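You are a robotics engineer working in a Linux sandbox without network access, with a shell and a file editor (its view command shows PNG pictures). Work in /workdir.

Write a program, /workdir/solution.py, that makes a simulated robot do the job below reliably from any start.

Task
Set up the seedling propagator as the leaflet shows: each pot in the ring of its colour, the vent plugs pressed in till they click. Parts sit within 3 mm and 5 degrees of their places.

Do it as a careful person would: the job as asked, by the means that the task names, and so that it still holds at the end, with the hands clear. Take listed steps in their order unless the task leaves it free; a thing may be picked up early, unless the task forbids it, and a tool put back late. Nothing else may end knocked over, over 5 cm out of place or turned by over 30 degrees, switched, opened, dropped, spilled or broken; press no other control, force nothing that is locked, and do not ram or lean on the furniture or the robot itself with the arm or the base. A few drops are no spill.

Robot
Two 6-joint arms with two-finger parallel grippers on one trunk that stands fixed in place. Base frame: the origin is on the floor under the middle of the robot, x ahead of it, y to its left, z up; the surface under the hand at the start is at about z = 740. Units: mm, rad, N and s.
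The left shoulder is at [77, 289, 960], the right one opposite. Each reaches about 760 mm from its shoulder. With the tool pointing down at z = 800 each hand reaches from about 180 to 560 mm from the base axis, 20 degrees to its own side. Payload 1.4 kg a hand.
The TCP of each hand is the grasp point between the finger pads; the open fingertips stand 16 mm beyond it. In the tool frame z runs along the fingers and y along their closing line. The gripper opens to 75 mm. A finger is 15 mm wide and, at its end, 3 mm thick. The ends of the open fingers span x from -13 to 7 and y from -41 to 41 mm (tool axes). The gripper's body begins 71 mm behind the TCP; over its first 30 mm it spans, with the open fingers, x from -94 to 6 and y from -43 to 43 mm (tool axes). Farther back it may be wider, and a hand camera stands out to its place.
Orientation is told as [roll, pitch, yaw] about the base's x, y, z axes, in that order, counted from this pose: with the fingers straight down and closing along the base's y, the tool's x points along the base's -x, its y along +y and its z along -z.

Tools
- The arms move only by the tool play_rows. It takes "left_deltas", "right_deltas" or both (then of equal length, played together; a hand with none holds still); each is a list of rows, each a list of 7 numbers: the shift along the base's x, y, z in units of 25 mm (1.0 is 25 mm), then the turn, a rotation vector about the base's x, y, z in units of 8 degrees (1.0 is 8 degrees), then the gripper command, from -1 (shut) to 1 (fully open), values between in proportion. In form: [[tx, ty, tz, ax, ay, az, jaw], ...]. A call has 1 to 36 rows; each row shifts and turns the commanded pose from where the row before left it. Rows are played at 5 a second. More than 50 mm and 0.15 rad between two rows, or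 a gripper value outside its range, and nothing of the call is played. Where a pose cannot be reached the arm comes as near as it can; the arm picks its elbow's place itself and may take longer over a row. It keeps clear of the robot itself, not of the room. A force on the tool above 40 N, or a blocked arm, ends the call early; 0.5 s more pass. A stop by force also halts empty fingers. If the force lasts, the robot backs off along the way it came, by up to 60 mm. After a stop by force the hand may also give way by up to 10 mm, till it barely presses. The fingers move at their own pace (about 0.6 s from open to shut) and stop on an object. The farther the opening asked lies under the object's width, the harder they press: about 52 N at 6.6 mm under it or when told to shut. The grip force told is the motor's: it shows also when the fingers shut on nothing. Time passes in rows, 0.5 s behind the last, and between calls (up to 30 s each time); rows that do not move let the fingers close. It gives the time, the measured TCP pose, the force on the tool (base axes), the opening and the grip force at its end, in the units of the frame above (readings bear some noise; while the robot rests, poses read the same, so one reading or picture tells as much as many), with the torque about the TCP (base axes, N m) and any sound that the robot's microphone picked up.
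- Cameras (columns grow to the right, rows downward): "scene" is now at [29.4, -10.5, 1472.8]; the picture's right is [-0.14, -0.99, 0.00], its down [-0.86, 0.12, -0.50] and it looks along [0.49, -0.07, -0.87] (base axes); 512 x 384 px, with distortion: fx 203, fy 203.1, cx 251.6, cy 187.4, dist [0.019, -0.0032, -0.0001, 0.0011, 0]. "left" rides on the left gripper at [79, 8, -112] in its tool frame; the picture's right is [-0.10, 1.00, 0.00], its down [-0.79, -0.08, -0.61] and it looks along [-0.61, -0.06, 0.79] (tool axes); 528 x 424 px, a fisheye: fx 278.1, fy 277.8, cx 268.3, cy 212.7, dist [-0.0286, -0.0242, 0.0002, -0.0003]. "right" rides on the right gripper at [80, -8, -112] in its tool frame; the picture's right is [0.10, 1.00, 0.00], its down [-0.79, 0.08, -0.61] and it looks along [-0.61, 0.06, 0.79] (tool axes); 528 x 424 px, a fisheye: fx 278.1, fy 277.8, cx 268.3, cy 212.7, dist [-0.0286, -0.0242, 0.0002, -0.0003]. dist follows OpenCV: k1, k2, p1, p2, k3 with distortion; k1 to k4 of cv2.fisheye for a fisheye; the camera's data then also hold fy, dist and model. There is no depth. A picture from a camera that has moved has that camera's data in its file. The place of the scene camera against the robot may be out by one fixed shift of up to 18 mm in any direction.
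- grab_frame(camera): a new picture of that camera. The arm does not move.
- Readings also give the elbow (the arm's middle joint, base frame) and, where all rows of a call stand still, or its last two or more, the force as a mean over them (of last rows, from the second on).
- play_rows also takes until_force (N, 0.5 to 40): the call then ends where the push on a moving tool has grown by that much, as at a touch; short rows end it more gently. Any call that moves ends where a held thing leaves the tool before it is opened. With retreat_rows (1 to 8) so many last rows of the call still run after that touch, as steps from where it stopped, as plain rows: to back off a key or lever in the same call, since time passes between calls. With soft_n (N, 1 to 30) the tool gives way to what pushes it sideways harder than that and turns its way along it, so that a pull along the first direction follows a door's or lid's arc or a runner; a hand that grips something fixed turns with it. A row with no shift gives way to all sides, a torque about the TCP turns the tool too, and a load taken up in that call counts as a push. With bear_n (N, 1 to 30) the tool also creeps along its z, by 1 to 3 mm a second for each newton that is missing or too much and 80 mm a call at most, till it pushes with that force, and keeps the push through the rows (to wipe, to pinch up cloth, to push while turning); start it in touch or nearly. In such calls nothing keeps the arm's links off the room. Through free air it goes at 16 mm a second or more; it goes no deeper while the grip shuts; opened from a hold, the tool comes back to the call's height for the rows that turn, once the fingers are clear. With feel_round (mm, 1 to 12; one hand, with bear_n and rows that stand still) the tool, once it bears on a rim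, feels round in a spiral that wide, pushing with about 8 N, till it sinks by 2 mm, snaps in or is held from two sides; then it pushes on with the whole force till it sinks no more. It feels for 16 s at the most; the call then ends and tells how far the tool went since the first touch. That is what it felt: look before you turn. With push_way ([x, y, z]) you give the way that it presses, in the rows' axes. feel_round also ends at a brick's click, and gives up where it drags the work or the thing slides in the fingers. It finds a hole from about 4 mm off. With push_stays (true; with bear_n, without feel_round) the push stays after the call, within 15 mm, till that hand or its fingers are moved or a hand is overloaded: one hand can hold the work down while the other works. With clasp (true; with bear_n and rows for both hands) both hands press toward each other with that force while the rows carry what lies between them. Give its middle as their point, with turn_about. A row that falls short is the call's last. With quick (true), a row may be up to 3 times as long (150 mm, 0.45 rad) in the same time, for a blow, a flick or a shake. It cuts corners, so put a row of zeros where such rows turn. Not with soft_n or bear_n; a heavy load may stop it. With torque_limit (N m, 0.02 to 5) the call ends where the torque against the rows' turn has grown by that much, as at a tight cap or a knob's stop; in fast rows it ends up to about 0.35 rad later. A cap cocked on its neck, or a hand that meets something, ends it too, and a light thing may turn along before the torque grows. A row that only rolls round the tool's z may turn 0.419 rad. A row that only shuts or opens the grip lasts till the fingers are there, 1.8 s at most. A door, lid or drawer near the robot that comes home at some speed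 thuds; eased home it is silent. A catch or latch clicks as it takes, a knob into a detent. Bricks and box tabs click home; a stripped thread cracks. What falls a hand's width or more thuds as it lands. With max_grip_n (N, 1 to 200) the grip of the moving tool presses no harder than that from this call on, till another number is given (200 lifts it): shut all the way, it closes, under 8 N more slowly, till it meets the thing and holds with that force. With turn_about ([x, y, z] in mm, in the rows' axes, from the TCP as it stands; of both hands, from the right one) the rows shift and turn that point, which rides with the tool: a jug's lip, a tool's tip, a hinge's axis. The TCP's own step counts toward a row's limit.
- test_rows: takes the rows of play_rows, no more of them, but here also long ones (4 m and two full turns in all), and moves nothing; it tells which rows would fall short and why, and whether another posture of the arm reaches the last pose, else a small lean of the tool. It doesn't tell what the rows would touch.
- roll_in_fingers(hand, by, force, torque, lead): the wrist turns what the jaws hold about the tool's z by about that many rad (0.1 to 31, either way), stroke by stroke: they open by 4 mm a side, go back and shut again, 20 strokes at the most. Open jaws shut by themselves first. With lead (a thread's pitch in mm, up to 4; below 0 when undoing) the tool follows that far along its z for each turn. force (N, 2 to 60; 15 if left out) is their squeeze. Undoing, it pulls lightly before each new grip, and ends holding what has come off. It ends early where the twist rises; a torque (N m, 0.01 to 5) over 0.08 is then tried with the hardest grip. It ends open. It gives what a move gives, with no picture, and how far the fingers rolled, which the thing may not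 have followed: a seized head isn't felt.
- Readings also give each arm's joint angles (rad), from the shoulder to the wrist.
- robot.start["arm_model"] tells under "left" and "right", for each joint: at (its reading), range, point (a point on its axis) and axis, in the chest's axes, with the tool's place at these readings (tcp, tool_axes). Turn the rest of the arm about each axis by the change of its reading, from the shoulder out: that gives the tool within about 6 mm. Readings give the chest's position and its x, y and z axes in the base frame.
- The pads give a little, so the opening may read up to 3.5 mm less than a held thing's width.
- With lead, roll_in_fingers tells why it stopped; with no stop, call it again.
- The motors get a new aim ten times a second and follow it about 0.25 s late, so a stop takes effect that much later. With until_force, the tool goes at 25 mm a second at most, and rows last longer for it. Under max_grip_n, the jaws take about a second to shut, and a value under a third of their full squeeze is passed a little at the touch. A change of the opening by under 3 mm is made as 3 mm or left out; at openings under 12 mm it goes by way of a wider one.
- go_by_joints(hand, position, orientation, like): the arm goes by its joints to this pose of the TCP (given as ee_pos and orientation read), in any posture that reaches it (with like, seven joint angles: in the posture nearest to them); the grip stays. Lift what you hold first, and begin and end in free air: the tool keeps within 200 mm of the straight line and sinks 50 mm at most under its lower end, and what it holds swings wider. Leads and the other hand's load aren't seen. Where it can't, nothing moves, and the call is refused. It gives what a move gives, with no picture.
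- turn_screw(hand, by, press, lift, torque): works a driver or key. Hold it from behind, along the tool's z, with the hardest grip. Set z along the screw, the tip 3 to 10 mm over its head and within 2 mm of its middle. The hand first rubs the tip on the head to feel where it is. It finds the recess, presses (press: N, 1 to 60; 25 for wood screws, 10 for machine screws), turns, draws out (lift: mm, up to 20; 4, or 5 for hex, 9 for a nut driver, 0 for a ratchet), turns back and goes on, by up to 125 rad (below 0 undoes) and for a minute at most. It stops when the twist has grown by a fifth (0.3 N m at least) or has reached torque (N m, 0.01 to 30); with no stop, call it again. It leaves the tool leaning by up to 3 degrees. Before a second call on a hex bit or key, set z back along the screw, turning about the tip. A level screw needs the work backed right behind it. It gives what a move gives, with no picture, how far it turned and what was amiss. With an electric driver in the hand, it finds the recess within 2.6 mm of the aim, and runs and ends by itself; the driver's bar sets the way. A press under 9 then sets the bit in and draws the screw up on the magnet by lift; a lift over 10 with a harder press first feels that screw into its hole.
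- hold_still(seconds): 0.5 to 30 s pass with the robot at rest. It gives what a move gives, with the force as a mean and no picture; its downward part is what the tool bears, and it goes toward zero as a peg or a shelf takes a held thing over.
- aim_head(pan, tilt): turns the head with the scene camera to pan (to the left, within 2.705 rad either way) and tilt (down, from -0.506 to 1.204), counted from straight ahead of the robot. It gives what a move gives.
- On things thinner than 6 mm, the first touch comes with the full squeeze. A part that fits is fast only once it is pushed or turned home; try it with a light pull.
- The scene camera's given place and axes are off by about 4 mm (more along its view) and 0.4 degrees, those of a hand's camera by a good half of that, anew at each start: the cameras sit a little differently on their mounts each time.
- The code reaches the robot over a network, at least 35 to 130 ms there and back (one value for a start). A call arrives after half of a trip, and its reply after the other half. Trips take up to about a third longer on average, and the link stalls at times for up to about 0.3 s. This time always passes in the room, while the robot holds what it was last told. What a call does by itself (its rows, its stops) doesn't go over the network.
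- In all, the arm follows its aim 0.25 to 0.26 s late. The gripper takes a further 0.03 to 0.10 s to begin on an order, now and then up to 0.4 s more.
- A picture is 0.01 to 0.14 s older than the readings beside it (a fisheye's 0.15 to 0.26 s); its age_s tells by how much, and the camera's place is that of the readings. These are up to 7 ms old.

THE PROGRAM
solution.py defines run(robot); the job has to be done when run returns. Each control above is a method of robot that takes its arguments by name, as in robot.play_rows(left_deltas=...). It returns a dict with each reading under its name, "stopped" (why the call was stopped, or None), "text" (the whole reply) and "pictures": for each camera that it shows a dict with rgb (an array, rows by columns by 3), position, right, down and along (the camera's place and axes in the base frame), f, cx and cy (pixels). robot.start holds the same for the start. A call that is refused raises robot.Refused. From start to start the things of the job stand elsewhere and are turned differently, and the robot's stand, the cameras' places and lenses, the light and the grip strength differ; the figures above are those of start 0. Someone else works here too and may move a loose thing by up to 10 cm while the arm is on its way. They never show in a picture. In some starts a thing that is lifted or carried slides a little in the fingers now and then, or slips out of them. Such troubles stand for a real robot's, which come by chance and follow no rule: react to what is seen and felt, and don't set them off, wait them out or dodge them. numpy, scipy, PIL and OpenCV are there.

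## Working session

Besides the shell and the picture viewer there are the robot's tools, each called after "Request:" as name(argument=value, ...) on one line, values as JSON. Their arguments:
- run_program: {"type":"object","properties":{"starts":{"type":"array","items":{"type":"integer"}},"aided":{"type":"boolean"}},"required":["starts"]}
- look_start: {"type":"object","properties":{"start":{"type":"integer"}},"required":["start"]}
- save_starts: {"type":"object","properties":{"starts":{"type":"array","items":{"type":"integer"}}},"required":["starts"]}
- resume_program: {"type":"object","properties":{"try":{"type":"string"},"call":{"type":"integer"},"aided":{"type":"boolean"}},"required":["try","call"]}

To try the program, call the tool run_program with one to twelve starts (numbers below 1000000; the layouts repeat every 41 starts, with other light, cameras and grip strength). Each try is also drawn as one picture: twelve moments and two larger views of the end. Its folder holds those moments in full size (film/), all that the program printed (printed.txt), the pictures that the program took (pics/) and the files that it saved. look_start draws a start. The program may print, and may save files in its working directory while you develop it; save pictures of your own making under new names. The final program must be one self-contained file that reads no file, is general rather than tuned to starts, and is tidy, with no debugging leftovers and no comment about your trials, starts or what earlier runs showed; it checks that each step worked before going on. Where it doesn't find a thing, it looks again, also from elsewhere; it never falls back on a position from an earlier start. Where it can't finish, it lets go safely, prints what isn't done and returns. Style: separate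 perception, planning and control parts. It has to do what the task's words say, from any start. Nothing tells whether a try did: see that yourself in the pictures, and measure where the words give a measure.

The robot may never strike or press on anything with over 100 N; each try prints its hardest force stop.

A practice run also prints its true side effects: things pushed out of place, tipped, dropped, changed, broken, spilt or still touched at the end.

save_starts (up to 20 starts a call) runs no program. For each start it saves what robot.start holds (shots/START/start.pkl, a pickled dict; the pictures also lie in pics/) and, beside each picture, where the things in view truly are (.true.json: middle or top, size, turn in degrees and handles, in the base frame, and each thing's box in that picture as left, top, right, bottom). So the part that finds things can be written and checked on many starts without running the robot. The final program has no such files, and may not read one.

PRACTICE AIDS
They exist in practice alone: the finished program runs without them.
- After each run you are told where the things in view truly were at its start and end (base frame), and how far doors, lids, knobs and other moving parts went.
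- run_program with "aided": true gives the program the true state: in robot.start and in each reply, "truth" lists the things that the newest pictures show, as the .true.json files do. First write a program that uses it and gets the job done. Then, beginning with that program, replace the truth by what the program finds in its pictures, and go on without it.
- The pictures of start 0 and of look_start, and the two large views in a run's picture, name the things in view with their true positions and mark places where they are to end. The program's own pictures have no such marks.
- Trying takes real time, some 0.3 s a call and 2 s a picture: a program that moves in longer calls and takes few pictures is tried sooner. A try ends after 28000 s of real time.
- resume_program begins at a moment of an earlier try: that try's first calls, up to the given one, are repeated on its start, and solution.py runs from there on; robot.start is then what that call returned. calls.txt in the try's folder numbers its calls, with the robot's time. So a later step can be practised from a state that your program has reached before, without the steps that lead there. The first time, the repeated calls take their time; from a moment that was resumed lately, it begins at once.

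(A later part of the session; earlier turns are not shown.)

```bash
cd /workdir && cat src/d_plan.py
```

```text
# ======================================================================================================================
# Planning
# ======================================================================================================================

HOVER, GUIDE_ROOM = 45.0, 33.0
# With the tool above this height the fingertips clear the tallest loose part.
SAFE_HEIGHT = TABLE + 126
APPROACH_GAP, RELEASE_GAP = 18, 10
TILTS = np.arange(-50, 61, 5) * DEG
RELAY_COST, TRAY_COST, CLEARING_COST = 3.0, 4.0, 5.0


class Seat:
    """Where a part goes: on which other part (None for the table), how exactly, and through which gates.

    A gate is a height above the seat at which the part enters an opening, with how well it must be lined up there.
    """

    def __init__(self, parent, pose, tolerance=np.inf, gates=()):
        self.parent, self.pose, self.tolerance, self.gates = parent, pose, tolerance, gates
        self.hover = GUIDE_ROOM + (gates[0][0] if gates else 0)

    @property
    def world(self):
        return self.parent.world @ self.pose if self.parent else self.pose

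    def miss(self, thing):
        """The step (shift and turn, in the base's axes) from a part to the nearest pose in which it fits the seat."""
        own, seat = thing.world, self.world
        if thing.kind.is_round:
            return np.r_[seat[:3, 3] - own[:3, 3], turn_between(own[:3, 2], seat[:3, 2])]
        return min((step_between(own, seat @ other) for other in thing.kind.turns), key=lambda step: length(step[3:]))

    def fault(self, thing):
        """How far the farthest corner of a part is from its place."""
        corners = thing.kind.hull.vertices * ([0.7, 0.7, 0.6] if thing.kind.is_round else 1)
        return length(carry(nudged(thing.world, self.miss(thing)), corners) - carry(thing.world, corners)).max()

    def has_taken(self, thing):
        """Whether a part that is still held is in far enough to be let go."""
        if thing.kind.is_round:
            return -self.miss(thing)[2] < self.gates[-1][0] / 2 and length(self.miss(thing)[:2]) < 8
        return self.fault(thing) < self.tolerance

    def settled(self, thing):
        """The pose of a part that stands squarely on this seat, at the spot where it is seen."""
        local = inverse(self.world) @ thing.world
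        return self.world @ make_pose([*local[:2, 3], 0], about_z(heading(local)))


class Ground:
    """What stands around the kit: the robot's deck, the leaflets, and maybe low things beside the kit's own area."""
    CELL, CORNER, SHAPE = 2.0, np.array([-100, -900]), (560, 850)

    def __init__(self, things, leaflets):
        middles, outside = np.array([thing.world[:3, 3] for thing in things]), np.ones(self.SHAPE, np.uint8)
        self.near = max(middles[:, 0].min() + 10, DECK_FRONT + 80)
        corners = list(itertools.product(*np.c_[middles.min(0), middles.max(0)]))
        self.draw(outside, np.vstack([corners, *(carry(thing.world, thing.kind.vertices) for thing in things)]), 0)
        self.unknown = np.float32(TABLE + 22 * (ndimage.distance_transform_edt(outside) * self.CELL > 26))
        places = np.moveaxis(np.indices(self.SHAPE), 0, -1) * self.CELL + self.CORNER
        self.fixed = np.float32(DECK_TOP + 14) * (places[..., 0] < DECK_FRONT + 12)
        for leaflet in leaflets:
            behind, aside = np.moveaxis((places - leaflet[:2, 3]) @ leaflet[:2, :2], -1, 0)
            sheet = TABLE + np.minimum((behind + 18) / np.tan(LEAFLET_LEAN), LEAFLET_HEIGHT)
            self.fixed = np.maximum(self.fixed, np.float32(sheet * (np.abs(aside) < LEAFLET_HALF + 10)))

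    @classmethod
    def cells(cls, points):
        return np.clip(np.rint((points[..., :2] - cls.CORNER) / cls.CELL), 0, np.array(cls.SHAPE) - 1).astype(np.int32)

    @classmethod
    def draw(cls, grid, points, value):
        cv2.fillConvexPoly(grid, cv2.convexHull(cls.cells(points)[:, ::-1].copy()), value)


class Relief:
    """The heights of all that stands on the table but the part to be moved, widened by several margins."""
    MARGINS, COSTS = (2, 5, 10, 18), (np.inf, 2.5, 0.6, 0.2)

    def __init__(self, ground, things, moved):
        self.ground, heights = ground, ground.unknown.copy()
        if moved:
            ground.draw(heights, carry(moved.world, moved.kind.sole(45)), TABLE)
        pieces = [carry(thing.world, solid.vertices) for thing in things if moved not in thing.lineage()
                  for solid in thing.kind.bulk]
        for piece in sorted(pieces, key=lambda piece: piece[:, 2].max()):
            ground.draw(heights, piece, piece[:, 2].max())
        disks = (length(np.moveaxis(np.mgrid[-9:10, -9:10], 0, -1)) * ground.CELL <= margin for margin in self.MARGINS)
        self.layers = np.stack([cv2.dilate(np.maximum(heights, ground.fixed), np.uint8(disk)) for disk in disks], -1)

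    def headroom(self, poses, points):
        """For each pose and margin, how far the lowest of the points that ride on the pose is above the relief."""
        world = points @ np.swapaxes(poses[..., :3, :3], -1, -2) + poses[..., None, :3, 3]
        cells = self.ground.cells(world)
        return (world[..., 2:] - self.layers[cells[..., 0], cells[..., 1]]).min(-2)

    def crowding(self, poses, points):
        return np.where(self.headroom(poses, points) < 1.0, self.COSTS, 0).sum(-1)

    def free_spots(self, kind, room):
        """Poses within the kit's own area at which a part can stand with this much room around it."""
        places = itertools.product(np.arange(self.ground.near, 680, 18), range(-520, 400, 18), [TABLE])
        turns = [about_z(yaw * DEG) for yaw in ([0] if kind.is_round else range(0, 180, 15))]
        poses = np.array([make_pose(place, axes) for place in places for axes in turns])
        poses = poses[self.headroom(poses, kind.sole(0)[::5])[:, 2] > -1]
        return poses[self.headroom(poses, kind.sole(room - self.MARGINS[2]))[:, 2] > -1]


class Holds:
    """Ways to hold a part: the grips, and for each the tool's pose in the part's frame."""

    def __init__(self, kind, pairs):
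        self.kind, self.grips, self.tools = kind, [grip for grip, _ in pairs], np.array([tool for _, tool in pairs])
        self.costs = np.array([grip.cost for grip in self.grips])


@functools.lru_cache(maxsize=None)
def holds_of(kind):
    """All grips of a part at all tilts at which the hand is clear of the pieces that it does not pinch."""
    pairs = []
    for grip, tilt in itertools.product(kind.grips, TILTS):
        points = carry(grip.tool(tilt), hand_points(grip.opening(APPROACH_GAP)))
        pinched = np.r_[grip.place, grip.top - 0.5]
        if all(solid.distance(points[points[:, 2] > (grip.top + 6 if solid.distance(pinched) < 0 else 0)]).min() > 2
               for solid in kind.bulk):
            pairs.append((grip, grip.tool(tilt)))
    return Holds(kind, pairs)


class Reach:
    """Tells what poses of the tool cost one arm."""

    def __init__(self, eye):
        self.eye, self.shunned = eye, []

    def strain(self, tools, fine):
        """Little where the arm is at ease, the camera looks down at the work and nothing has gone wrong before."""
        eye = self.eye
        joints, raised = eye.joints_for(tools), eye.joints_for(make_pose(HOVER * UP) @ tools)
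        margin = np.minimum(eye.arm.margin(joints), eye.arm.margin(raised) + 0.03)
        camera = tools[..., :3, :3] @ eye.camera.pose[:3, 3]
        slant, ahead = np.arccos(unit(camera)[..., 2]) / DEG, tools[..., 0, 3] + camera[..., 0] - DECK_FRONT
        cost = 2.5 * ramp(margin, 0.4, 0.05) ** 2 + 0.15 * (joints[..., 4] - np.pi / 2) ** 2 + 0.04 * joints[..., 5] ** 2
        cost += (1.0 if fine else 0.3) * ((slant - 45) / 21) ** 2 * (1 + ramp(slant, 60, 85)) + 3 * ramp(ahead, 25, -10)
        for other in self.shunned:
            apart = (tools - other)[..., :3, :] / [0.5, 0.5, 0.5, 90]
            cost += 2 * np.exp(-(apart ** 2).sum((-2, -1)))
        return np.where((margin > 0.05) & (ahead > -10), cost, np.inf)

    def strains(self, holds, poses, fine):
        """For poses of a part and holds on it: the tool's poses for each of the part's turns, and their strain."""
        tools = (poses[..., None, :, :] @ holds.kind.turns)[..., None, :, :, :] @ holds.tools[:, None]
        level = np.abs(tools[..., 2, 1]) < 0.25
        return tools, np.where(level, self.strain(tools, fine) + holds.costs[:, None], np.inf)

    def least_strains(self, holds, poses, fine):
        """The strain for each of many poses of a part and each hold, at the best of the part's turns."""
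        return np.concatenate([self.strains(holds, some, fine)[1].min(-1)
                               for some in np.array_split(poses, len(poses) // 30 + 1)])

    def best_tools(self, holds, pose, relief, gap, fine):
        """For each hold on a part at one pose: the cost and the tool's pose at the best of the part's turns."""
        tools, costs = self.strains(holds, pose, fine)
        for grip, tool, cost in zip(holds.grips, tools, costs):
            able = np.isfinite(cost)
            cost[able] += relief.crowding(tool[able], hand_points(grip.opening(gap)))
        return costs.min(1), tools[np.arange(len(costs)), costs.argmin(1)]


class Move:
    """A plan to carry a part to a seat: by which arm and grip, and with which poses of the tool at its start and end."""

    def __init__(self, cost, thing, eye, grip, start, end, seat):
        self.cost, self.thing, self.eye, self.grip, self.seat = cost, thing, eye, grip, seat
        self.start, self.end, self.hold = start, end, inverse(thing.world) @ start


def cheapest(moves):
    return min(moves, key=lambda move: move.cost)


class Planner:
    """Chooses arms, grips, free spots, viewpoints and paths for the scene as it is known now."""

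    def __init__(self, scene, eyes, leaflets):
        self.scene, self.eyes, self.ground = scene, eyes, Ground(scene.things, leaflets)
        self.reaches = {eye: Reach(eye) for eye in eyes}

    def relief(self, moved=None, without=()):
        return Relief(self.ground, [thing for thing in self.scene.things if thing not in without], moved)

    def shun(self, eye, tool):
        self.reaches[eye].shunned.append(tool)

    # Moves

    def _ends(self, kind, pose, relief, gap=APPROACH_GAP, fine=False):
        """The costs and tool poses at one end of a move, for each arm and hold."""
        found = [reach.best_tools(holds_of(kind), pose, relief, gap, fine) for reach in self.reaches.values()]
        return np.array([costs for costs, _ in found]), np.array([tools for _, tools in found])

    def _strains(self, kind, poses, fine):
        return np.stack([reach.least_strains(holds_of(kind), poses, fine) for reach in self.reaches.values()], 1)

    def _move(self, thing, start, end, rest, seat):
        """The move with the arm and hold that suit both its ends best; rest is the cost of what must follow it."""
        costs = start[0] + end[0] + rest
        arm, k = np.unravel_index(np.argmin(costs), costs.shape)
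        return Move(costs[arm, k], thing, self.eyes[arm], holds_of(thing.kind).grips[k], start[1][arm, k], end[1][arm, k],
                    seat)

    def _relays(self, thing, start, spots, relief, onward):
        """Some good moves to free spots, given what the way on from there costs with each arm and hold."""
        strains, ways = self._strains(thing.kind, spots, False), 0.002 * length(spots[:, :3, 3] - thing.world[:3, 3])
        moves = []
        for k in np.argsort((start[0] + strains).min((1, 2)) + (strains + onward).min((1, 2)) + ways)[:80]:
            end = self._ends(thing.kind, spots[k], relief)
            moves.append(self._move(thing, start, end, (end[0] + onward).min() + RELAY_COST + ways[k], Seat(None, spots[k])))
            if sum(np.isfinite(move.cost) for move in moves) == 12:
                break
        return moves

    def _toward(self, thing, seat, relief):
        """The move straight to a seat, or to a free spot from which the part is taken anew."""
        start, end = self._ends(thing.kind, thing.world, relief), self._ends(thing.kind, seat.world, relief, RELEASE_GAP, True)
        best = self._move(thing, start, end, 0, seat)
        for room, worth_it in ((30, start[0].min() + end[0].min() + RELAY_COST), (16, 1000)):
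            if best.cost > worth_it:
                best = cheapest([best, *self._relays(thing, start, relief.free_spots(thing.kind, room), relief, end[0])])
        return best

    def _with_clearing(self, thing, plan):
        """The move that a plan gives or, if it is much better without some small parts, a move of one of those."""
        best = plan(self.relief(thing))
        loose = [other for other in self.scene.things if other.kind.is_round and not other.parent and other is not thing]
        if best.cost < 3 * CLEARING_COST or not loose:
            return best
        bare = plan(self.relief(thing, loose))
        points = hand_points(bare.grip.opening(APPROACH_GAP))
        needed = np.vstack([carry(bare.start, points), carry(bare.end, points), carry(bare.seat.world, thing.kind.sole(8))])

        def room(kind, poses):
            low = needed[needed[:, 2] < TABLE + kind.height + 3, :2]
            return length(poses[..., None, :2, 3] - low).min(-1, initial=np.inf) - kind.half[0]

        blockers = [other for other in loose if room(other.kind, other.world) < 20]
        cost = bare.cost + CLEARING_COST * len(blockers)
        moves = []
        for other in blockers if cost < best.cost else []:
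            relief = self.relief(other)
            spots = relief.free_spots(other.kind, 20)
            moves += self._relays(other, self._ends(other.kind, other.world, relief), spots[room(other.kind, spots) > 32],
                                  relief, 0)
        return next((move for move in sorted(moves, key=lambda move: move.cost) if np.isfinite(move.cost)), best)

    def move(self, thing, seat):
        """The next move on a part's way to its seat."""
        return self._with_clearing(thing, lambda relief: self._toward(thing, seat, relief))

    def first_of(self, seats):
        """The next move for several parts whose order is free: that of the part which would lose most by waiting."""
        moves = [self.move(thing, seat) for thing, seat in seats.items()]
        others = [thing for thing in self.scene.things if thing not in seats]

        def loss(thing, move):
            placed = [Thing(other.kind, pose=seat.world) for other, seat in seats.items() if other is not thing]
            last = self._toward(thing, seats[thing], Relief(self.ground, others + placed, thing))
            return min(last.cost, 50) - move.cost - (CLEARING_COST if move.thing is not thing else 0)

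        return moves[np.argmax([loss(*pair) for pair in zip(seats, moves)])] if len(moves) > 1 else moves[0]

    def pair_off(self, things, seats):
        """The order of two like seats in which they suit two like parts best."""
        return min((seats, seats[::-1]),
                   key=lambda order: sum(min(self.move(*pair).cost, 50) for pair in zip(things, order)))

    def tray_move(self, tray, places):
        """A move of the empty tray to a spot that the arms reach much better, or None if it is well where it is."""
        relief = self.relief(tray)
        spots = np.concatenate([[tray.world], relief.free_spots(tray.kind, 26)])
        totals = 0.01 * length(spots[:, :3, 3] - spots[0, :3, 3])
        for thing, place in places.items():
            taking = np.minimum(self._ends(thing.kind, thing.world, self.relief(thing))[0], 30)
            seating = np.minimum(self._strains(thing.kind, spots @ place, True), 30)
            totals += np.minimum((taking + seating).min((1, 2)), taking.min() + seating.min((1, 2)) + RELAY_COST + 0.5)
        self.totals = totals  # dbg
        start = self._ends(tray.kind, tray.world, relief)
        best = cheapest(self._move(tray, start, self._ends(tray.kind, spots[k], relief), totals[k] + TRAY_COST,
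                                   Seat(None, spots[k])) for k in np.argsort(totals)[:40])
        return best if best.cost < totals[0] else None

    @staticmethod
    def _hold_now(move):
        return Holds(move.thing.kind, [(move.grip, inverse(move.thing.world) @ move.eye.tool.world)])

    def seating(self, move, seat):
        """The cost and the tool's pose for putting a part on a seat as it is held now."""
        costs, tools = self.reaches[move.eye].best_tools(self._hold_now(move), seat.world, self.relief(move.thing),
                                                         RELEASE_GAP, True)
        return costs[0], tools[0]

    def aside(self, move):
        """A free spot nearby at which a part can be set down as it is held now, or None."""
        relief = self.relief(move.thing)
        for room in (30, 16):
            spots = relief.free_spots(move.thing.kind, room)
            costs = 0.01 * length(spots[:, :3, 3] - move.thing.world[:3, 3])
            costs += self.reaches[move.eye].least_strains(self._hold_now(move), spots, False)[:, 0]
            for seat in (Seat(None, spots[k]) for k in np.argsort(costs)[:60]):
                if np.isfinite(self.seating(move, seat)[0]):
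                    return seat
        return None

    # Viewpoints

    @staticmethod
    def _riding_points(eye, opening, held):
        load = [carry(inverse(eye.tool.world) @ held.world, held.kind.sole(0))] if held else []
        return np.vstack([hand_points(round(opening)), *load])

    def _view_costs(self, shot, thing, tools, held=None):
        costs = self.reaches[shot.eye].strain(tools, False)
        costs += self.relief(held).crowding(make_pose(-15 * UP) @ tools, self._riding_points(shot.eye, shot.opening, held))
        costs += 3 * ramp(unit(carry(tools, shot.eye.camera.pose[:3, 3]) - thing.middle)[:, 2], np.cos(35 * DEG), 1)
        for k in np.flatnonzero(np.isfinite(costs)):
            costs[k] += 6 * (1 - self.scene.would_see(shot, tools[k], thing))
        return costs

    def outlooks(self, thing, shots, count=3):
        """Arms and poses from which an empty hand sees a thing well, each from another side; shots give the cameras."""
        place, tools = thing.middle, []
        above = max(SAFE_HEIGHT + 15 - place[2], thing.kind.height / 2 + 70)
        for yaw, tilt, back in itertools.product(range(-90, 91, 30), (-15, 5, 25, 45), (0, 40)):
            axes = about_z(yaw * DEG) @ about_y(-tilt * DEG) @ FINGERS_DOWN
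            way = axes[:, 2] / axes[2, 2] * above + back * unit(axes[:, 0] * [1, 1, 0])
            tools.append(make_pose(place + way, axes))
        tools, found = np.array(tools), []
        costs = np.array([self._view_costs(shot, thing, tools) for shot in shots])
        cameras = carry(tools, shots[0].eye.camera.pose[:3, 3])
        while len(found) < count and np.isfinite(costs.min()):
            arm, k = np.unravel_index(np.argmin(costs), costs.shape)
            found.append((shots[arm].eye, tools[k]))
            costs += 6 * ramp(length(cameras - cameras[k]), 200, 40)
        return found

    def beside(self, shot, held, tool, thing):
        """A pose near a given one from which the camera sees a thing past the large part that the hand holds."""
        tools = np.array([shifted(tool, way) for reach in (90, 150) for way in circle(reach, 0, count=8)] + [tool])
        costs = self._view_costs(shot, thing, tools, held) + 0.006 * length(tools[:, :3, 3] - tool[:3, 3])
        return tools[np.argmin(costs)] if np.isfinite(costs.min()) else tool

    # Paths

    def path(self, eye, start, goal, opening, held=None):
        """Legs of joint waypoints from start to goal: up, across as low as is safe, and down."""
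        relief, points = self.relief(held), self._riding_points(eye, opening, held)
        ends, tries = [eye.tool_at(start), eye.tool_at(goal)], []
        for height in np.arange(min(ends[0][2, 3], ends[1][2, 3], 1050), 1060, 12):
            rises = [max(height - end[2, 3], 0) for end in ends]
            up, down = (eye.arm.within(eye.joints_for(np.array([shifted(end, z * UP) for z in np.linspace(0, rise, 8)])))
                        for end, rise in zip(ends, rises))
            across = np.linspace(up[-1], down[-1], 40)
            room = relief.headroom(np.array([eye.tool_at(joints) for joints in across]), points)[:, -1].min()
            tries.append((min(room, 22), -height, [up, across, down[::-1]]))
            if room > 22:
                break
        return max(tries, key=lambda entry: entry[:2])[2]
```

```bash
cd /workdir && sed -n 1,290p src/e_control.py
```

```text
# ======================================================================================================================
# Control
# ======================================================================================================================

# Poses of the left hand (mirrored for the right) high above the table: x, y, z, tilt and yaw in degrees.
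PARK = (230, 430, 1000, 0, 0)
SURVEYS = [[(430, 400, 970, 10, 0), (500, 250, 970, 15, 0), (400, 160, 970, 10, -10), (230, 120, 980, 0, -10), PARK],
           [(320, 540, 950, 0, 40), (500, 470, 950, 30, 0), (540, 330, 950, 30, -25), (500, 90, 950, 25, -10),
            (330, 60, 940, 5, -55), (290, 270, 950, -10, 0), PARK]]
# What a miss counts for (in mm) for each mm or rad along and about x, y and z.
MISS_WEIGHTS = np.array([1, 1, 0.4, 20, 20, 70])
# Where a part is tried in turn when it catches on a rim: mm along and across the line of sight.
PECKS = [(0, 0), (0, 0), (1.5, 0), (-1.5, 0), (0, 1.3), (0, -1.3), (2.8, 0), (-2.8, 0)]
MAX_ROUNDS, MAX_ATTEMPTS = 70, 8


class Mishap(Exception):
    """A move went wrong, and the job goes on from how things stand now."""


class Unfinished(Exception):
    """A step of the job cannot be done."""


def raised(step, height):
    return step + np.r_[height * UP, 0, 0, 0]


class Hand:
    """Moves one arm and its gripper.

    Friction lets each joint rest anywhere in a band around its command. The band's middle drifts and is learnt.
    """
    BAND = np.array([0.0025, 0.019, 0.008, 0.006, 0.005, 0.004])
    STRIDE = 3.5

    def __init__(self, robot, side, belief):
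        self.robot, self.side, self.arm = robot, side, Arm(side)
        tool = self.arm.forward(self._read_joints(robot.start))
        self.eye = Eye(self.arm, inverse(tool) @ camera_pose(robot.start["pictures"][side]), belief)
        self.jaw, self.parked, self.clicked, self.shot = 75.0, False, False, None
        self.move, self.width = None, 0.0
        self._read(robot.start)
        self.command, self.middle = self.joints, np.zeros(6)

    @property
    def tool(self):
        return self.eye.tool.world

    @property
    def held(self):
        return self.move.thing if self.move else None

    def _read_joints(self, reply):
        """The third of the seven readings belongs to no joint of these arms."""
        return np.delete(reply[self.side + "_joint angles"], 2)

    def _read(self, reply):
        self.joints = self._read_joints(reply)
        self.opening, self.force = reply[self.side + "_opening"], np.array(reply[self.side + "_contact_force"])
        if self.held and self.held.kind.snaps and any(word in str(reply.get("heard")) for word in ("snap", "click")):
            self.clicked = True
        self.eye.posture.read(self.joints)

    def play(self, commands, rests=1, **options):
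        """Plays commands for the joints, one a row."""
        rows, last = [], self.arm.forward(self.command)
        for pose in map(self.arm.forward, commands):
            step = step_between(last, pose)
            parts = int(max(length(step[:3]) / 48, length(step[3:]) / 0.14)) + 1
            rows, last = rows + [[*step[:3] / 25 / parts, *step[3:] / (8 * DEG) / parts]] * parts, pose
        rows = [[*map(float, row), self.jaw / 37.5 - 1] for row in rows + [[0] * 6] * rests]
        self.parked = False
        for first in range(0, len(rows), 36):
            reply = self.robot.play_rows(**{self.side + "_deltas": rows[first:first + 36]}, **options)
            self._read(reply)
            DBG.played(self, commands, reply)  # dbg
            if reply["stopped"] or "out of reach" in reply["text"]:
                self.command = self.joints
                raise Mishap(f"the {self.side} arm was stopped ({reply['stopped'] or 'out of reach'})")
        self.command = commands[-1] if len(commands) else self.command

    def follow(self, waypoints, learn=True):
        """Takes the joints through waypoints, with the command of each moving joint at the leading end of its band."""
        commands, last, ways = [], self.joints, np.zeros(6)
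        for joints in waypoints:
            moving = np.abs(joints - last) > 0.0004
            ways, last = np.where(moving, np.sign(joints - last), ways), np.where(moving, joints, last)
            commands.append(np.clip(last + self.middle + ways * self.BAND, *self.arm.LIMITS.T + [[0.005], [-0.005]]))
        self.play(commands)
        lag = self.command - self.joints
        if np.abs(lag).max() > 0.09:
            self.command = self.joints
        elif learn:
            self.middle = np.clip(self.middle + 0.4 * np.abs(ways) * (lag - ways * self.BAND - self.middle), -0.04, 0.04)
        if self.held and self.opening < self.width - 3.5:
            raise Mishap(f"the {self.held.kind.name} slipped")

    def relax(self):
        """Stops pushing on whatever the hand touches."""
        self.follow([self.joints])

    def travel(self, legs):
        """Follows legs of waypoints, each with a gentle start and end."""
        waypoints = [self.joints]
        for leg in (leg for leg in legs if np.abs(leg[-1] - leg[0]).max() > 0.002):
            poses = [self.arm.forward(joints) for joints in leg]
            steps = np.array([step_between(*pair) for pair in zip(poses, poses[1:])])
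            times = np.r_[0, np.cumsum(np.maximum(length(steps[:, :3]) / 28, length(steps[:, 3:]) / 0.085) + 1e-6)]
            marks = times[-1] * (1 - np.cos(np.linspace(0, np.pi, int(times[-1]) + 5)[1:])) / 2
            waypoints += list(np.array([np.interp(marks, times, column) for column in leg.T]).T)
        self.follow(waypoints)

    def go_high(self, x, y, z, tilt, yaw):
        """Goes straight to a pose high above the table, given as for the left hand."""
        axes = about_z(self.arm.sign * yaw * DEG) @ about_y(-tilt * DEG) @ FINGERS_DOWN
        self.travel([np.linspace(self.joints, self.arm.inverse(make_pose([x, self.arm.sign * y, z], axes)), 20)])

    def steer(self, frame, step, spare_shoulder=False, learn=True):
        """Shifts a frame that rides with the tool, and turns the tool about it.

        The shoulder's joint sticks and then jumps, so small steps are left to the others, at the cost of a slight lean.
        """
        point = frame.world[:3, 3]
        if length(step[:3]) > 9 and not spare_shoulder or length(step[3:]) > 0.06:
            pivot, count = make_pose(point), int(max(length(step[:3]) / 11, length(step[3:]) / 0.04)) + 2
            tools = [nudged(pivot, step * k / count) @ inverse(pivot) @ self.tool for k in range(1, count + 1)]
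            waypoints = self.arm.within(self.eye.joints_for(np.array(tools)))
        else:
            weights = np.array([1, 1, 1, 25, 25, 60])
            slopes = self.arm.jacobian(self.joints + self.eye.posture.offsets, point) * weights[:, None]
            change = np.linalg.solve(slopes.T @ slopes + 4 * np.eye(6), slopes.T @ (step * weights))
            if spare_shoulder or abs(change[1]) < 0.014:
                slopes[:, 1] = 0
                change = np.linalg.solve(slopes.T @ slopes + 4 * np.eye(6), slopes.T @ (step * weights))
            waypoints = [self.joints + change / 2, self.joints + change]
        self.follow(waypoints, learn)

    def settle(self, frame, miss, tolerance):
        """Steers a frame that rides with the tool until its miss, as the readings give it, is within the tolerance."""
        for attempt in range(6):
            if length(miss() * MISS_WEIGHTS) < tolerance * (1 + 0.15 * attempt):
                break
            self.steer(frame, miss())

    def lower(self, frame, miss, floor):
        """Lowers a frame in short steps till it is this high above where it has no miss; tells if the way was free."""
        aim = -miss()[2]
        while aim > floor:
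            aim = max(aim - self.STRIDE, floor)
            self.steer(frame, raised(miss(), aim), learn=False)
            lag = -miss()[2] - aim
            DBG.note("   lower", aim, miss(), self.force)  # dbg
            if lag > 8 or lag > 2.5 and self.force[2] > 3:
                return False
        return True

    def press(self, frame):
        """Pushes straight down, harder and harder, till something clicks. Each joint leads by its share of the load."""
        start, lead = self.command, self.arm.jacobian(self.joints, frame.world[:3, 3])[2] / -self.arm.STIFFNESS
        force = 0
        while not self.clicked and force < 27:
            force += 3
            self.play([start + lead * (force - 1.5), start + lead * force])
        DBG.note("pressed", force, self.force, self.clicked)  # dbg
        self.play([start + lead * force * k / 3 for k in (2, 1, 0)])
        return self.clicked

    def rise(self, height):
        if height > 3:
            self.steer(self.eye.tool, raised(np.zeros(6), height))

    def set_jaw(self, opening, **options):
        self.jaw = float(opening)
        self.play([], rests=2, **options)

    def shoot(self):
        reply = self.robot.grab_frame(camera=self.side)
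        DBG.shot(self, reply)  # dbg
        self.shot = Shot(self.eye, reply["pictures"][self.side], self.opening, self.held)
        return self.shot

    def park(self):
        if not self.parked:
            self.rise(920 - self.tool[2, 3])
            self.go_high(*PARK)
            self.parked = True


class Workplace:
    """Both hands and what they see: looking, searching, taking and putting."""

    def __init__(self, robot, parts):
        self.robot, self.scene, self.planner, self.aim = robot, Scene(parts), None, None
        self.hands = {hand.eye: hand for hand in (Hand(robot, side, self.scene.belief) for side in ("left", "right"))}

    # Moving about

    def park(self, but=None):
        for hand in self.hands.values():
            if hand is not but:
                hand.park()

    def go_over(self, hand, tool, height=0.0, opening=None):
        """Takes a hand to some height over a pose, with the other one out of the way. An empty hand keeps high."""
        self.aim, tool = (hand.eye, tool), shifted(tool, height * UP)
        self.park(but=hand)
        if opening:
            hand.rise(SAFE_HEIGHT - hand.tool[2, 3])
            hand.jaw = float(opening)
        goal = hand.arm.within(hand.eye.joints_for(tool))
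        hand.travel(self.planner.path(hand.eye, hand.joints, goal, opening or hand.opening, hand.held))
        if length(step_between(hand.tool, tool) * [1, 1, 1, 150, 150, 150]) > 30:
            raise Mishap(f"the {hand.side} hand did not get there")

    # Looking

    def begin(self):
        """Finds the leaflets with the head's camera and the parts with those of the hands."""
        self.park()
        self.robot.aim_head(pan=0.0, tilt=0.85)
        leaflets = find_leaflets(self.robot.grab_frame(camera="scene")["pictures"]["scene"])
        self.survey()
        self.planner = Planner(self.scene, list(self.hands), leaflets)

    def survey(self):
        """Looks over the whole table for the lost parts, and again from elsewhere if one is still missing."""
        shots = []
        for poses in SURVEYS:
            self.park()
            for hand in self.hands.values():
                hand.jaw = 75.0
                for pose in poses:
                    hand.go_high(*pose)
                    shots.append(hand.shoot())
                    self.scene.calibrate(shots[-1])
                hand.parked = True
            self.scene.survey(shots)
            for hand in self.hands.values():
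                hand.eye.move_to(hand.joints)
            DBG.scene(self, "survey")  # dbg
            if not self.scene.lost:
                return
        raise Unfinished("not found: " + ", ".join(thing.kind.name for thing in self.scene.lost))

    def look(self, hand, *shifted_things):
        """Takes a picture and updates the scene, allowing for some things having been shifted a little."""
        for thing in shifted_things:
            self.scene.belief.loosen(thing, thing.spread(2.5, yaw=1.5))
        tracks = self.scene.observe(hand.shoot())
        DBG.tracks(self, hand, tracks)  # dbg
        return tracks

    def expect(self, thing, tracks):
        """Makes sure that a picture shows a thing where it was seen last."""
        if not tracks[thing].good:
            self.scene.doubted.add(thing)
            raise Mishap(f"the {thing.kind.name} is not where it was")

    def check_load(self, hand, *shifted_things):
        """Looks at the held part, which may have slid or turned between the pads."""
        thing = hand.held
        self.scene.belief.loosen(thing, SLIDING, PAD_MIDDLE)
        tracks = self.look(hand, *shifted_things)
        if tracks[thing].match < 0.8:
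            poses = [slid(thing.pose, angle * DEG, way) for angle in (-24, -12, 0, 12, 24) for way in (0, 4)]
            if self.scene.refit(thing, hand.shot, hand.eye.tool, poses, 3 * SLIDING, least_count=40):
                tracks = self.scene.observe(hand.shot)
        return tracks

    def try_seat(self, hand, thing, seat):
        """Tests in the last picture whether a part has come to rest on its seat after all."""
        pose = inverse(seat.parent.world) @ nudged(thing.world, seat.miss(thing))
        return self.scene.refit(thing, hand.shot, seat.parent, [pose], thing.spread(1, 1, 1, 1))

    def search(self, thing, seat):
        """Looks from several sides for a part that a picture has missed: in its place, on its seat and nearby."""
        shots, near_seat, glimpsed = [], seat and length(seat.miss(thing)[:2]) < 40, False
        for eye, tool in self.planner.outlooks(thing, [hand.shot for hand in self.hands.values()]):
            hand = self.hands[eye]
            self.go_over(hand, tool, opening=75)
            track = self.look(hand, thing.root)[thing]
            if track.convincing or near_seat and self.try_seat(hand, thing, seat):
                self.scene.doubted.discard(thing)
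                return True
            shots.append(hand.shot)
            if self.scene.relocate(thing, shots):
                DBG.note("relocated", thing.kind.name, thing.world[:3, 3])  # dbg
```

```bash
cd /workdir && sed -n 291,555p src/e_control.py; cat runs/020_start14/x.txt | cut -c1-400; cat tmp/x_ring.py
```

```text
                return True
            glimpsed |= track.good and thing.parent is not None
        if glimpsed:
            self.scene.doubted.discard(thing)
        return glimpsed

    # Taking and putting

    def take(self, move):
        """Grips a part and lifts it."""
        hand, thing, grip = self.hands[move.eye], move.thing, move.grip
        tool, opening = thing.world @ move.hold, grip.opening(APPROACH_GAP)

        def miss(height):
            return lambda: raised(step_between(hand.tool, thing.world @ move.hold), height)

        self.go_over(hand, tool, max(HOVER, SAFE_HEIGHT - tool[2, 3]), opening)
        self.expect(thing, self.look(hand, thing.root))
        for height, tolerance in ((grip.depth + 9, 2.5), (0, 1.6)):
            hand.settle(hand.eye.tool, miss(height), tolerance)
            if self.look(hand)[thing].absent:
                raise Mishap(f"the {thing.kind.name} is not where it was")
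        hand.settle(hand.eye.tool, miss(0), 1.0)
        DBG.note("grasp miss", miss(0)())  # dbg
        if length(miss(0)() * MISS_WEIGHTS) < 4:
            hand.set_jaw(0, max_grip_n=grip.squeeze)
        DBG.note("closed", hand.opening, grip.width)  # dbg
        if not -5 < hand.opening - grip.width < 3:
            hand.set_jaw(opening, max_grip_n=200)
            self.scene.doubted.add(thing)
            raise Mishap(f"the fingers missed the {thing.kind.name}")
        self.scene.attach(thing, hand.eye.tool, IN_HAND, squeezed(thing, move.hold, hand.tool))
        hand.move, hand.width, hand.clicked = move, hand.opening, False
        self.look(hand)
        hand.rise(20)
        self.check_load(hand)

    def put(self, hand, seat):
        """Sets the held part on a seat and lets go of it."""
        thing, (cost, tool) = hand.held, self.planner.seating(hand.move, seat)
        if not np.isfinite(cost):
            raise Mishap(f"the {thing.kind.name} cannot be put down as it is held")
        if seat.parent and not thing.kind.is_round:
            self.go_over(hand, self.planner.beside(hand.shot, thing, shifted(tool, seat.hover * UP), seat.parent))
            self.expect(seat.parent, self.check_load(hand, seat.parent))
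            tool = self.planner.seating(hand.move, seat)[1]
        self.go_over(hand, tool, seat.hover)
        if seat.parent and thing.kind.is_round:
            self.expect(seat.parent, self.check_load(hand, seat.parent.root))
        else:
            self.check_load(hand)
        hand.settle(thing, lambda: raised(seat.miss(thing), seat.hover - 22), 2.5)
        if seat.gates:
            if thing in self.scene.doubted:
                raise Mishap(f"the {thing.kind.name} does not show in the hand")
            self.guide_in(hand, seat)
        else:
            hand.lower(thing, lambda: seat.miss(thing), -4)
            self.check_load(hand)
        self.let_go(hand, seat)

    def guide_in(self, hand, seat):
        """Lowers the held part through the seat's gates; where it catches it is lifted and tried a little aside."""
        thing, gates = hand.held, seat.gates
        ahead = unit((seat.world[:3, 3] - hand.eye.camera.world[:3, 3]) * [1, 1, 0])
        for along, across in PECKS:
            offset = np.r_[along * ahead + across * np.cross(UP, ahead), 0, 0, 0]

            def miss():
                return seat.miss(thing) + offset

            for (height, tolerance), (floor, _) in zip(gates, [*gates[1:], (-6, 0)]):
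                self.line_up(hand, lambda: raised(miss(), height + 3), tolerance)
                hand.steer(thing, raised(miss(), height - 2.5), spare_shoulder=True, learn=False)
                DBG.note("entered", raised(miss(), height), hand.force)  # dbg
                if not hand.lower(thing, miss, floor + 3):
                    break
            if not hand.clicked:
                self.check_load(hand)
            DBG.note("down", seat.miss(thing), "fault", seat.fault(thing), hand.force)  # dbg
            if hand.clicked or seat.has_taken(thing) and (not thing.kind.snaps or hand.press(thing)):
                return
            left = -seat.miss(thing)[2]
            gates = [gate for gate in seat.gates if gate[0] < left + 7] or seat.gates[-1:]
            hand.rise(gates[0][0] + 3 - left)
        raise Mishap(f"the {thing.kind.name} does not go in")

    def line_up(self, hand, miss, tolerance):
        """Steers and looks in turn till a picture shows the held part where it should be."""
        for _ in range(4):
            hand.settle(hand.held, miss, tolerance)
            self.look(hand)
            DBG.note("align", miss())  # dbg
            if length(miss() * MISS_WEIGHTS) < 1.4 * tolerance:
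                return
        hand.settle(hand.held, miss, tolerance)

    def let_go(self, hand, seat):
        """Opens the fingers, draws them up and looks at how the part stands."""
        thing, grip = hand.held, hand.move.grip
        hand.relax()
        self.scene.attach(thing, seat.parent, thing.spread(1, 1, 1, 1), None if seat.parent else seat.settled(thing))
        hand.move = None
        hand.set_jaw(grip.opening(RELEASE_GAP), max_grip_n=200)
        hand.rise(grip.depth + 14)
        convincing = self.look(hand)[thing].convincing
        if seat.parent and not (convincing and seat.fault(thing) < seat.tolerance):
            self.try_seat(hand, thing, seat)
        if not convincing:
            self.scene.doubted.add(thing)
        DBG.note("released", seat.miss(thing), "fault", seat.fault(thing))  # dbg
        DBG.scene(self, "put", thing)  # dbg

    def empty_hands(self):
        """After a mishap, sets down what a hand still holds and notes what it has lost."""
        for hand in (hand for hand in self.hands.values() if hand.held):
            thing, move = hand.held, hand.move
            hand.play([], rests=4)
            if hand.opening < hand.width / 2:
                place = make_pose([*thing.world[:2, 3], TABLE], about_z(heading(thing.world)))
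                self.scene.attach(thing, None, spread(5), place)
                self.scene.doubted.add(thing)
                hand.move = None
            elif hand.clicked:
                self.let_go(hand, move.seat)
            else:
                hand.width = hand.opening
                seat = self.planner.aside(move)
                if seat is None:
                    raise Unfinished(f"there is no room to set the {thing.kind.name} down")
                self.put(hand, seat)

    def end(self):
        """Leaves nothing in the hands and takes them out of the way."""
        for hand in self.hands.values():
            with contextlib.suppress(Mishap, self.robot.Refused):
                if hand.held:
                    thing, below = hand.held, Seat(None, make_pose([*hand.held.world[:2, 3], TABLE]))
                    hand.move = None
                    hand.lower(thing, lambda: raised(np.zeros(6), below.miss(thing)[2]), -4)
                    hand.set_jaw(min(hand.opening + 14, 75))
            for _ in range(3):
                with contextlib.suppress(Mishap, self.robot.Refused):
                    hand.park()


class Job:
    """The steps of the leaflet, each of them checked before the next begins."""

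    def __init__(self, robot):
        tray, rack, dome, tube, gauge = (Thing(make()) for make in (make_tray, make_rack, make_dome, make_tube, make_float))
        pots, plugs = {colour: Thing(make_pot(colour)) for colour in RINGS}, [Thing(kind) for kind in [make_plug()] * 2]
        self.tray, self.plugs, self.steps = tray, plugs, [[rack], [tube], [gauge], list(pots.values()), [dome], plugs]
        self.seats = {rack: Seat(tray, make_pose(TRAY_FLOOR * UP), 3.0, [(LEDGE - TRAY_FLOOR, 1.3), (3.5, 0.6)]),
                      tube: Seat(rack, np.eye(4), 4.5, [(PLATE, 0.6)]),
                      gauge: Seat(tube, make_pose(TUBE_FLOOR * UP), 4.5, [(40, 0.6)]),
                      dome: Seat(tray, make_pose(LEDGE * UP), 4.8, [(48, 2.5), (RIM - LEDGE, 0.8)])}
        for colour, pot in pots.items():
            self.seats[pot] = Seat(rack, make_pose([*RINGS[colour], 0]), 5.0, [(PLATE, 1.0)])
        for plug, x in zip(plugs, VENTS):
            self.seats[plug] = Seat(dome, make_pose([x, 0, ROOF - STUB]), 4.5, [(STUB, 0.6)])
        plain = [tray, rack, dome, pots["yellow"], pots["blue"], pots["orange"], gauge, *plugs]
        self.place = Workplace(robot, [*plain, pots["white"], tube])
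        self.scene, self.done, self.snapped = self.place.scene, set(), set()
        self.attempts, self.searches = collections.Counter(), collections.Counter()
        self.tray_is_placed = False

    @property
    def to_do(self):
        return [thing for step in self.steps for thing in step if thing not in self.done]

    def run(self):
        self.place.begin()
        for _ in range(MAX_ROUNDS):
            try:
                self.place.empty_hands()
                self.clear_doubts()
                self.check_seats()
                if self.doubts():
                    continue
                if not self.to_do:
                    return
                self.carry_out(self.next_move())
            except (Mishap, self.place.robot.Refused) as mishap:
                print(f"Trying again: {mishap}.")
                self.place.planner.shun(*self.place.aim)
                DBG.note("MISHAP", str(mishap))  # dbg
        raise Unfinished("too much went wrong")

    def doubts(self):
        """The parts that a picture has missed, but for those under the dome and those that were often missed wrongly."""
        covered = [thing for step in self.steps[:4] for thing in step] if self.steps[4][0] in self.done else []
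        return [thing for thing in self.scene.parts
                if thing in self.scene.doubted and thing not in covered and self.searches[thing] < 3]

    def clear_doubts(self):
        while self.doubts():
            thing = self.doubts()[0]
            seat, was_done = self.seats.get(thing), thing in self.done
            DBG.note("SEARCH", thing.kind.name); DBG.focus = [thing]  # dbg
            self.searches[thing] += 1
            if self.place.search(thing, seat):
                if was_done and thing.parent is not seat.parent:
                    self.done.discard(thing)
            elif was_done:
                self.scene.doubted.discard(thing)
            else:
                self.scene.lost.add(thing)
                self.place.survey()

    def check_seats(self):
        """Ticks off the parts that are seen on their seats. After the last of several, their base is looked over."""
        for step in self.steps:
            for thing in (thing for thing in step if thing not in self.done):
                seat = self.seats[thing]
                fits = seat.fault(thing) < seat.tolerance * (0.9 + 0.1 * self.attempts[thing])
                if thing.parent is seat.parent and (thing in self.snapped if thing.kind.snaps else fits):
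                    self.scene.attach(thing, seat.parent, thing.spread(0.6, 0.1, 0.1, 0.4), seat.settled(thing))
                    self.done.add(thing)
                    DBG.note("DONE", thing.kind.name)  # dbg
                    if len(step) > 1 and self.done.issuperset(step):
                        self.scene.doubted.add(seat.parent)
                        self.searches.clear()

    def next_move(self):
        planner = self.place.planner
        if not self.tray_is_placed:
            places = {self.tray: np.eye(4)}
            for thing in self.to_do:
                places[thing] = places[self.seats[thing].parent] @ self.seats[thing].pose
            move = planner.tray_move(self.tray, {thing: places[thing] for thing in self.to_do})
            if move and self.attempts[self.tray] < 3:
                return move
            self.tray_is_placed = True
        things = [thing for thing in next(step for step in self.steps if self.to_do[0] in step) if thing not in self.done]
        if things == self.plugs:
            self.seats.update(zip(things, planner.pair_off(things, [self.seats[thing] for thing in things])))
        return planner.first_of({thing: self.seats[thing] for thing in things})

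    def carry_out(self, move):
        thing, hand = move.thing, self.place.hands[move.eye]
        if not np.isfinite(move.cost):
            raise Unfinished(f"there is no way to bring the {thing.kind.name} to its place")
        if self.attempts[thing] >= MAX_ATTEMPTS:
            raise Unfinished(f"the {thing.kind.name} could not be fitted")
        DBG.move(thing, move)  # dbg
        self.attempts[thing] += 1
        self.searches[thing] = 0
        self.place.take(move)
        try:
            self.place.put(hand, move.seat)
        finally:
            if hand.clicked and thing.kind.snaps:
                self.snapped.add(thing)
        self.tray_is_placed = True


def run(robot):
    job = Job(robot)
    try:
        job.run()
        print("The propagator is set up.")
    except (Unfinished, Mishap, robot.Refused) as reason:
        print(f"Stopped: {reason}. Not in place: {', '.join(thing.kind.name for thing in job.to_do)}.")
    job.place.end()
out 11 cmd [0.053 1.117 0.395 0.953 1.575 0.046] q [0.047 1.134 0.354 0.976 1.567 0.049] F [-2. -1. -0.] t 13.9
   took 1.1 [1.134 0.351 0.976]
   pic 0 0.231 shift [-2.  22.8] [1.119 0.294 0.962]
   pic 1 0.224 shift [-2.2 24.3] [1.12  0.289 0.963]
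   pic 2 0.251 shift [-2.1 25. ] [1.121 0.292 0.963]
   pic 3 0.249 shift [-1.7 20. ] [1.12  0.293 0.962]
   pic 4 0.249 shift [-0.9 10.1] [1.12  0.29  0.962]
   pic 5 0.236 shift [ 0. -0.] [1.12  0.291 0.962]
in 11 cmd [0.054 0.585 1.509 0.38  1.576 0.054] q [0.047 0.602 1.492 0.384 1.567 0.047] F [ 2. -0.  0.] t 18.6
   took 1.1 [0.602 1.494 0.384]
   pic 0 0.231 shift [  1.5 -21.5] [0.603 1.492 0.388]
   pic 1 0.248 shift [  1.5 -19.9] [0.604 1.491 0.388]
   pic 2 0.242 shift [  1.1 -16.5] [0.605 1.486 0.388]
   pic 3 0.229 shift [ 0.1 -1.4] [0.605 1.488 0.388]
   pic 4 0.239 shift [0. 0.] [0.605 1.488 0.388]
   pic 5 0.25 shift [0. 0.] [0.605 1.488 0.389]
out 26 cmd [0.055 1.11  0.408 0.949 1.577 0.056] q [0.049 1.133 0.351 0.977 1.571 0.051] F [ 2. -0.  1.] t 26.5
   took 1.0 [1.133 0.356 0.977]
   pic 0 0.251 shift [ 0.3 -1.8] [1.115 0.292 0.961]
   pic 1 0.244 shift [ 0.3 -2. ] [1.117 0.283 0.961]
   pic 2 0.248 shift [ 0.3 -2.1] [1.117 0.282 0.961]
   pic 3 0.225 shift [0. 0.] [1.118 0.288 0.962]
   pic 4 0.246 shift [ 0.1 -0. ] [1.118 0.29  0.961]
   pic 5 0.223 shift [-0. -0.] [1.118 0.29  0.962]
in 26 cmd [0.051 0.579 1.524 0.376 1.567 0.047] q [0.049 0.6   1.508 0.387 1.569 0.049] F [3. 1. 1.] t 34.2
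   took 1.0 [0.6   1.51  0.387]
   pic 0 0.247 shift [ 0.  -0.1] [0.604 1.504 0.391]
   pic 1 0.24 shift [ 0. -0.] [0.604 1.504 0.391]
   pic 2 0.234 shift [ 0. -0.] [0.604 1.504 0.391]
   pic 3 0.221 shift [-0.  0.] [0.604 1.504 0.391]
   pic 4 0.232 shift [0. 0.] [0.604 1.504 0.391]
   pic 5 0.242 shift [-0.  0.] [0.604 1.504 0.391]
elbow 0.65 cmd [0.051 1.056 0.664 0.743 1.567 0.056] q [0.051 1.044 0.663 0.738 1.569 0.052] F [-1. -1. -0.] t 42.9
   took 0.4 [1.045 0.663 0.738]
   pic 0 0.229 shift [-0.  0.] [1.05  0.651 0.746]
   pic 1 0.232 shift [-0. -0.] [1.05  0.651 0.746]
   pic 2 0.226 shift [0. 0.] [1.05  0.651 0.746]
elbow 0.55 cmd [0.051 1.059 0.559 0.847 1.577 0.047] q [0.051 1.045 0.571 0.836 1.573 0.051] F [-4.  1. -1.] t 45.5
   took 0.4 [1.047 0.564 0.838]
   pic 0 0.249 shift [0. 0.] [1.057 0.547 0.849]
   pic 1 0.243 shift [-0.1  0.2] [1.056 0.545 0.849]
   pic 2 0.246 shift [0. 0.] [1.056 0.545 0.849]
elbow 0.45 cmd [0.051 1.061 0.45  0.953 1.566 0.047] q [0.049 1.051 0.45  0.955 1.569 0.051] F [-4.  1. -2.] t 48.0
   took 0.4 [1.051 0.44  0.956]
   pic 0 0.227 shift [ 0.3 -3.7] [1.062 0.428 0.968]
   pic 1 0.23 shift [ 0.1 -1. ] [1.066 0.417 0.974]
   pic 2 0.234 shift [0. 0.] [1.065 0.413 0.972]
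elbow 0.38 cmd [0.055 1.023 0.38  1.021 1.576 0.047] q [0.051 1.047 0.375 1.012 1.569 0.049] F [ 2.  1. -0.] t 50.4
   took 0.6 [1.045 0.375 1.012]
   pic 0 0.224 shift [0. 0.] [1.041 0.305 1.007]
   pic 1 0.251 shift [-0.  0.] [1.041 0.305 1.007]
   pic 2 0.238 shift [-0. -0.] [1.041 0.305 1.007]
elbow 0.45 cmd [0.051 1.062 0.468 0.942 1.577 0.055] q [0.051 1.072 0.463 0.944 1.571 0.052] F [ 2. -1.  1.] t 53.1
   took 0.4 [1.072 0.463 0.944]
   pic 0 0.228 shift [ 0.4 -4.8] [1.087 0.431 0.962]
   pic 1 0.232 shift [ 0.1 -0.8] [1.087 0.43  0.962]
   pic 2 0.235 shift [-0. -0.] [1.087 0.43  0.962]
elbow 0.55 cmd [0.05  1.015 0.563 0.845 1.567 0.046] q [0.051 1.047 0.529 0.866 1.569 0.049] F [5. 0. 1.] t 55.6
   took 0.4 [1.045 0.538 0.86 ]
   pic 0 0.225 shift [-0.2  1.7] [1.057 0.514 0.877]
   pic 1 0.252 shift [-0.2  1.6] [1.051 0.524 0.869]
   pic 2 0.222 shift [0. 0.] [1.056 0.511 0.873]
{'stopped': None, 'text': 'every row is in reach', 'every row is in reach': '', 'truth': [{'name': 'green water tray', 'centre': [575.0, 31.0, 757.0], 'size': [202.0, 132.0, 34.0], 'yaw': -172.0, 'tilt': 0, 'foot_top_z': [740.0, 774.0]}, {'name': 'grey pot rack', 'centre': [733.0, -265.0, 762.0], 'size': [179.0, 109.0, 44.0], 'yaw': -91.0, 'tilt': 0, 'foot_top_z': [740.0, 784.0]}, {'name': 'clear 

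def run(robot):
    np.set_printoptions(precision=3)
    out = open('x.txt', 'w'); P = lambda *a: print(*a, file=out, flush=True)
    b = Belief(); L = Hand(robot, 'left', b); H = Hand(robot, 'right', b); L.park(); H.park()
    def watch(tag, n=6):
        P(tag, 'cmd', H.command, 'q', H.joints, 'F', H.force.round(), 't', DBG.t); ims = []
        for k in range(n):
            r = robot.grab_frame(camera='right'); p = r['pictures']['right']
            ims.append((k, p['age_s'], H.arm.inverse(camera_pose(p) @ inverse(H.eye.camera.pose)), cv2.cvtColor(p['rgb'], cv2.COLOR_RGB2GRAY)[10:150, 150:380].astype(np.float32)))
            if k >= 2: time.sleep(0.15)
        t0 = DBG.t; H.play([], rests=1); P('   took', round(DBG.t - t0 - 0.7, 2), H.joints[1:4])
        for t, age, q, im in ims:
            sh = cv2.phaseCorrelate(ims[-1][3], im, cv2.createHanningWindow(im.shape[::-1], cv2.CV_32F))[0]
            P('   pic', t, age, 'shift', np.round(sh, 1), q[1:4])
    def go(q, n, ease=True):
        u = np.linspace(0, 1, n + 1)[1:]; u = (1 - np.cos(np.pi * u)) / 2 if ease else u
        try: H.follow(list(H.joints + u[:, None] * (np.array(q) - H.joints)))
        except Mishap as e: P('MISHAP', e)
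    A, B = [0.05, 0.62, 1.48, 0.4, 1.57, 0.05], [0.05, 1.1, 0.4, 0.95, 1.57, 0.05]
    go(A, 20)
    for n in (11, 26):
        go(B, n); watch(f'out {n}'); go(A, n); watch(f'in {n}')
    go([0.05, 1.05, 0.75, 0.65, 1.57, 0.05], 24)
    for e in (0.65, 0.55, 0.45, 0.38, 0.45, 0.55):
        go([0.05, 1.05, e, 1.4 - e, 1.57, 0.05], 3, False); watch(f'elbow {e}', 3)
    try: P(robot.test_rows(right_deltas=[[-16, 0, -4, 0, 0, 0, 1]]))
    except Exception as e: P(repr(e))
    DBG.save()
```

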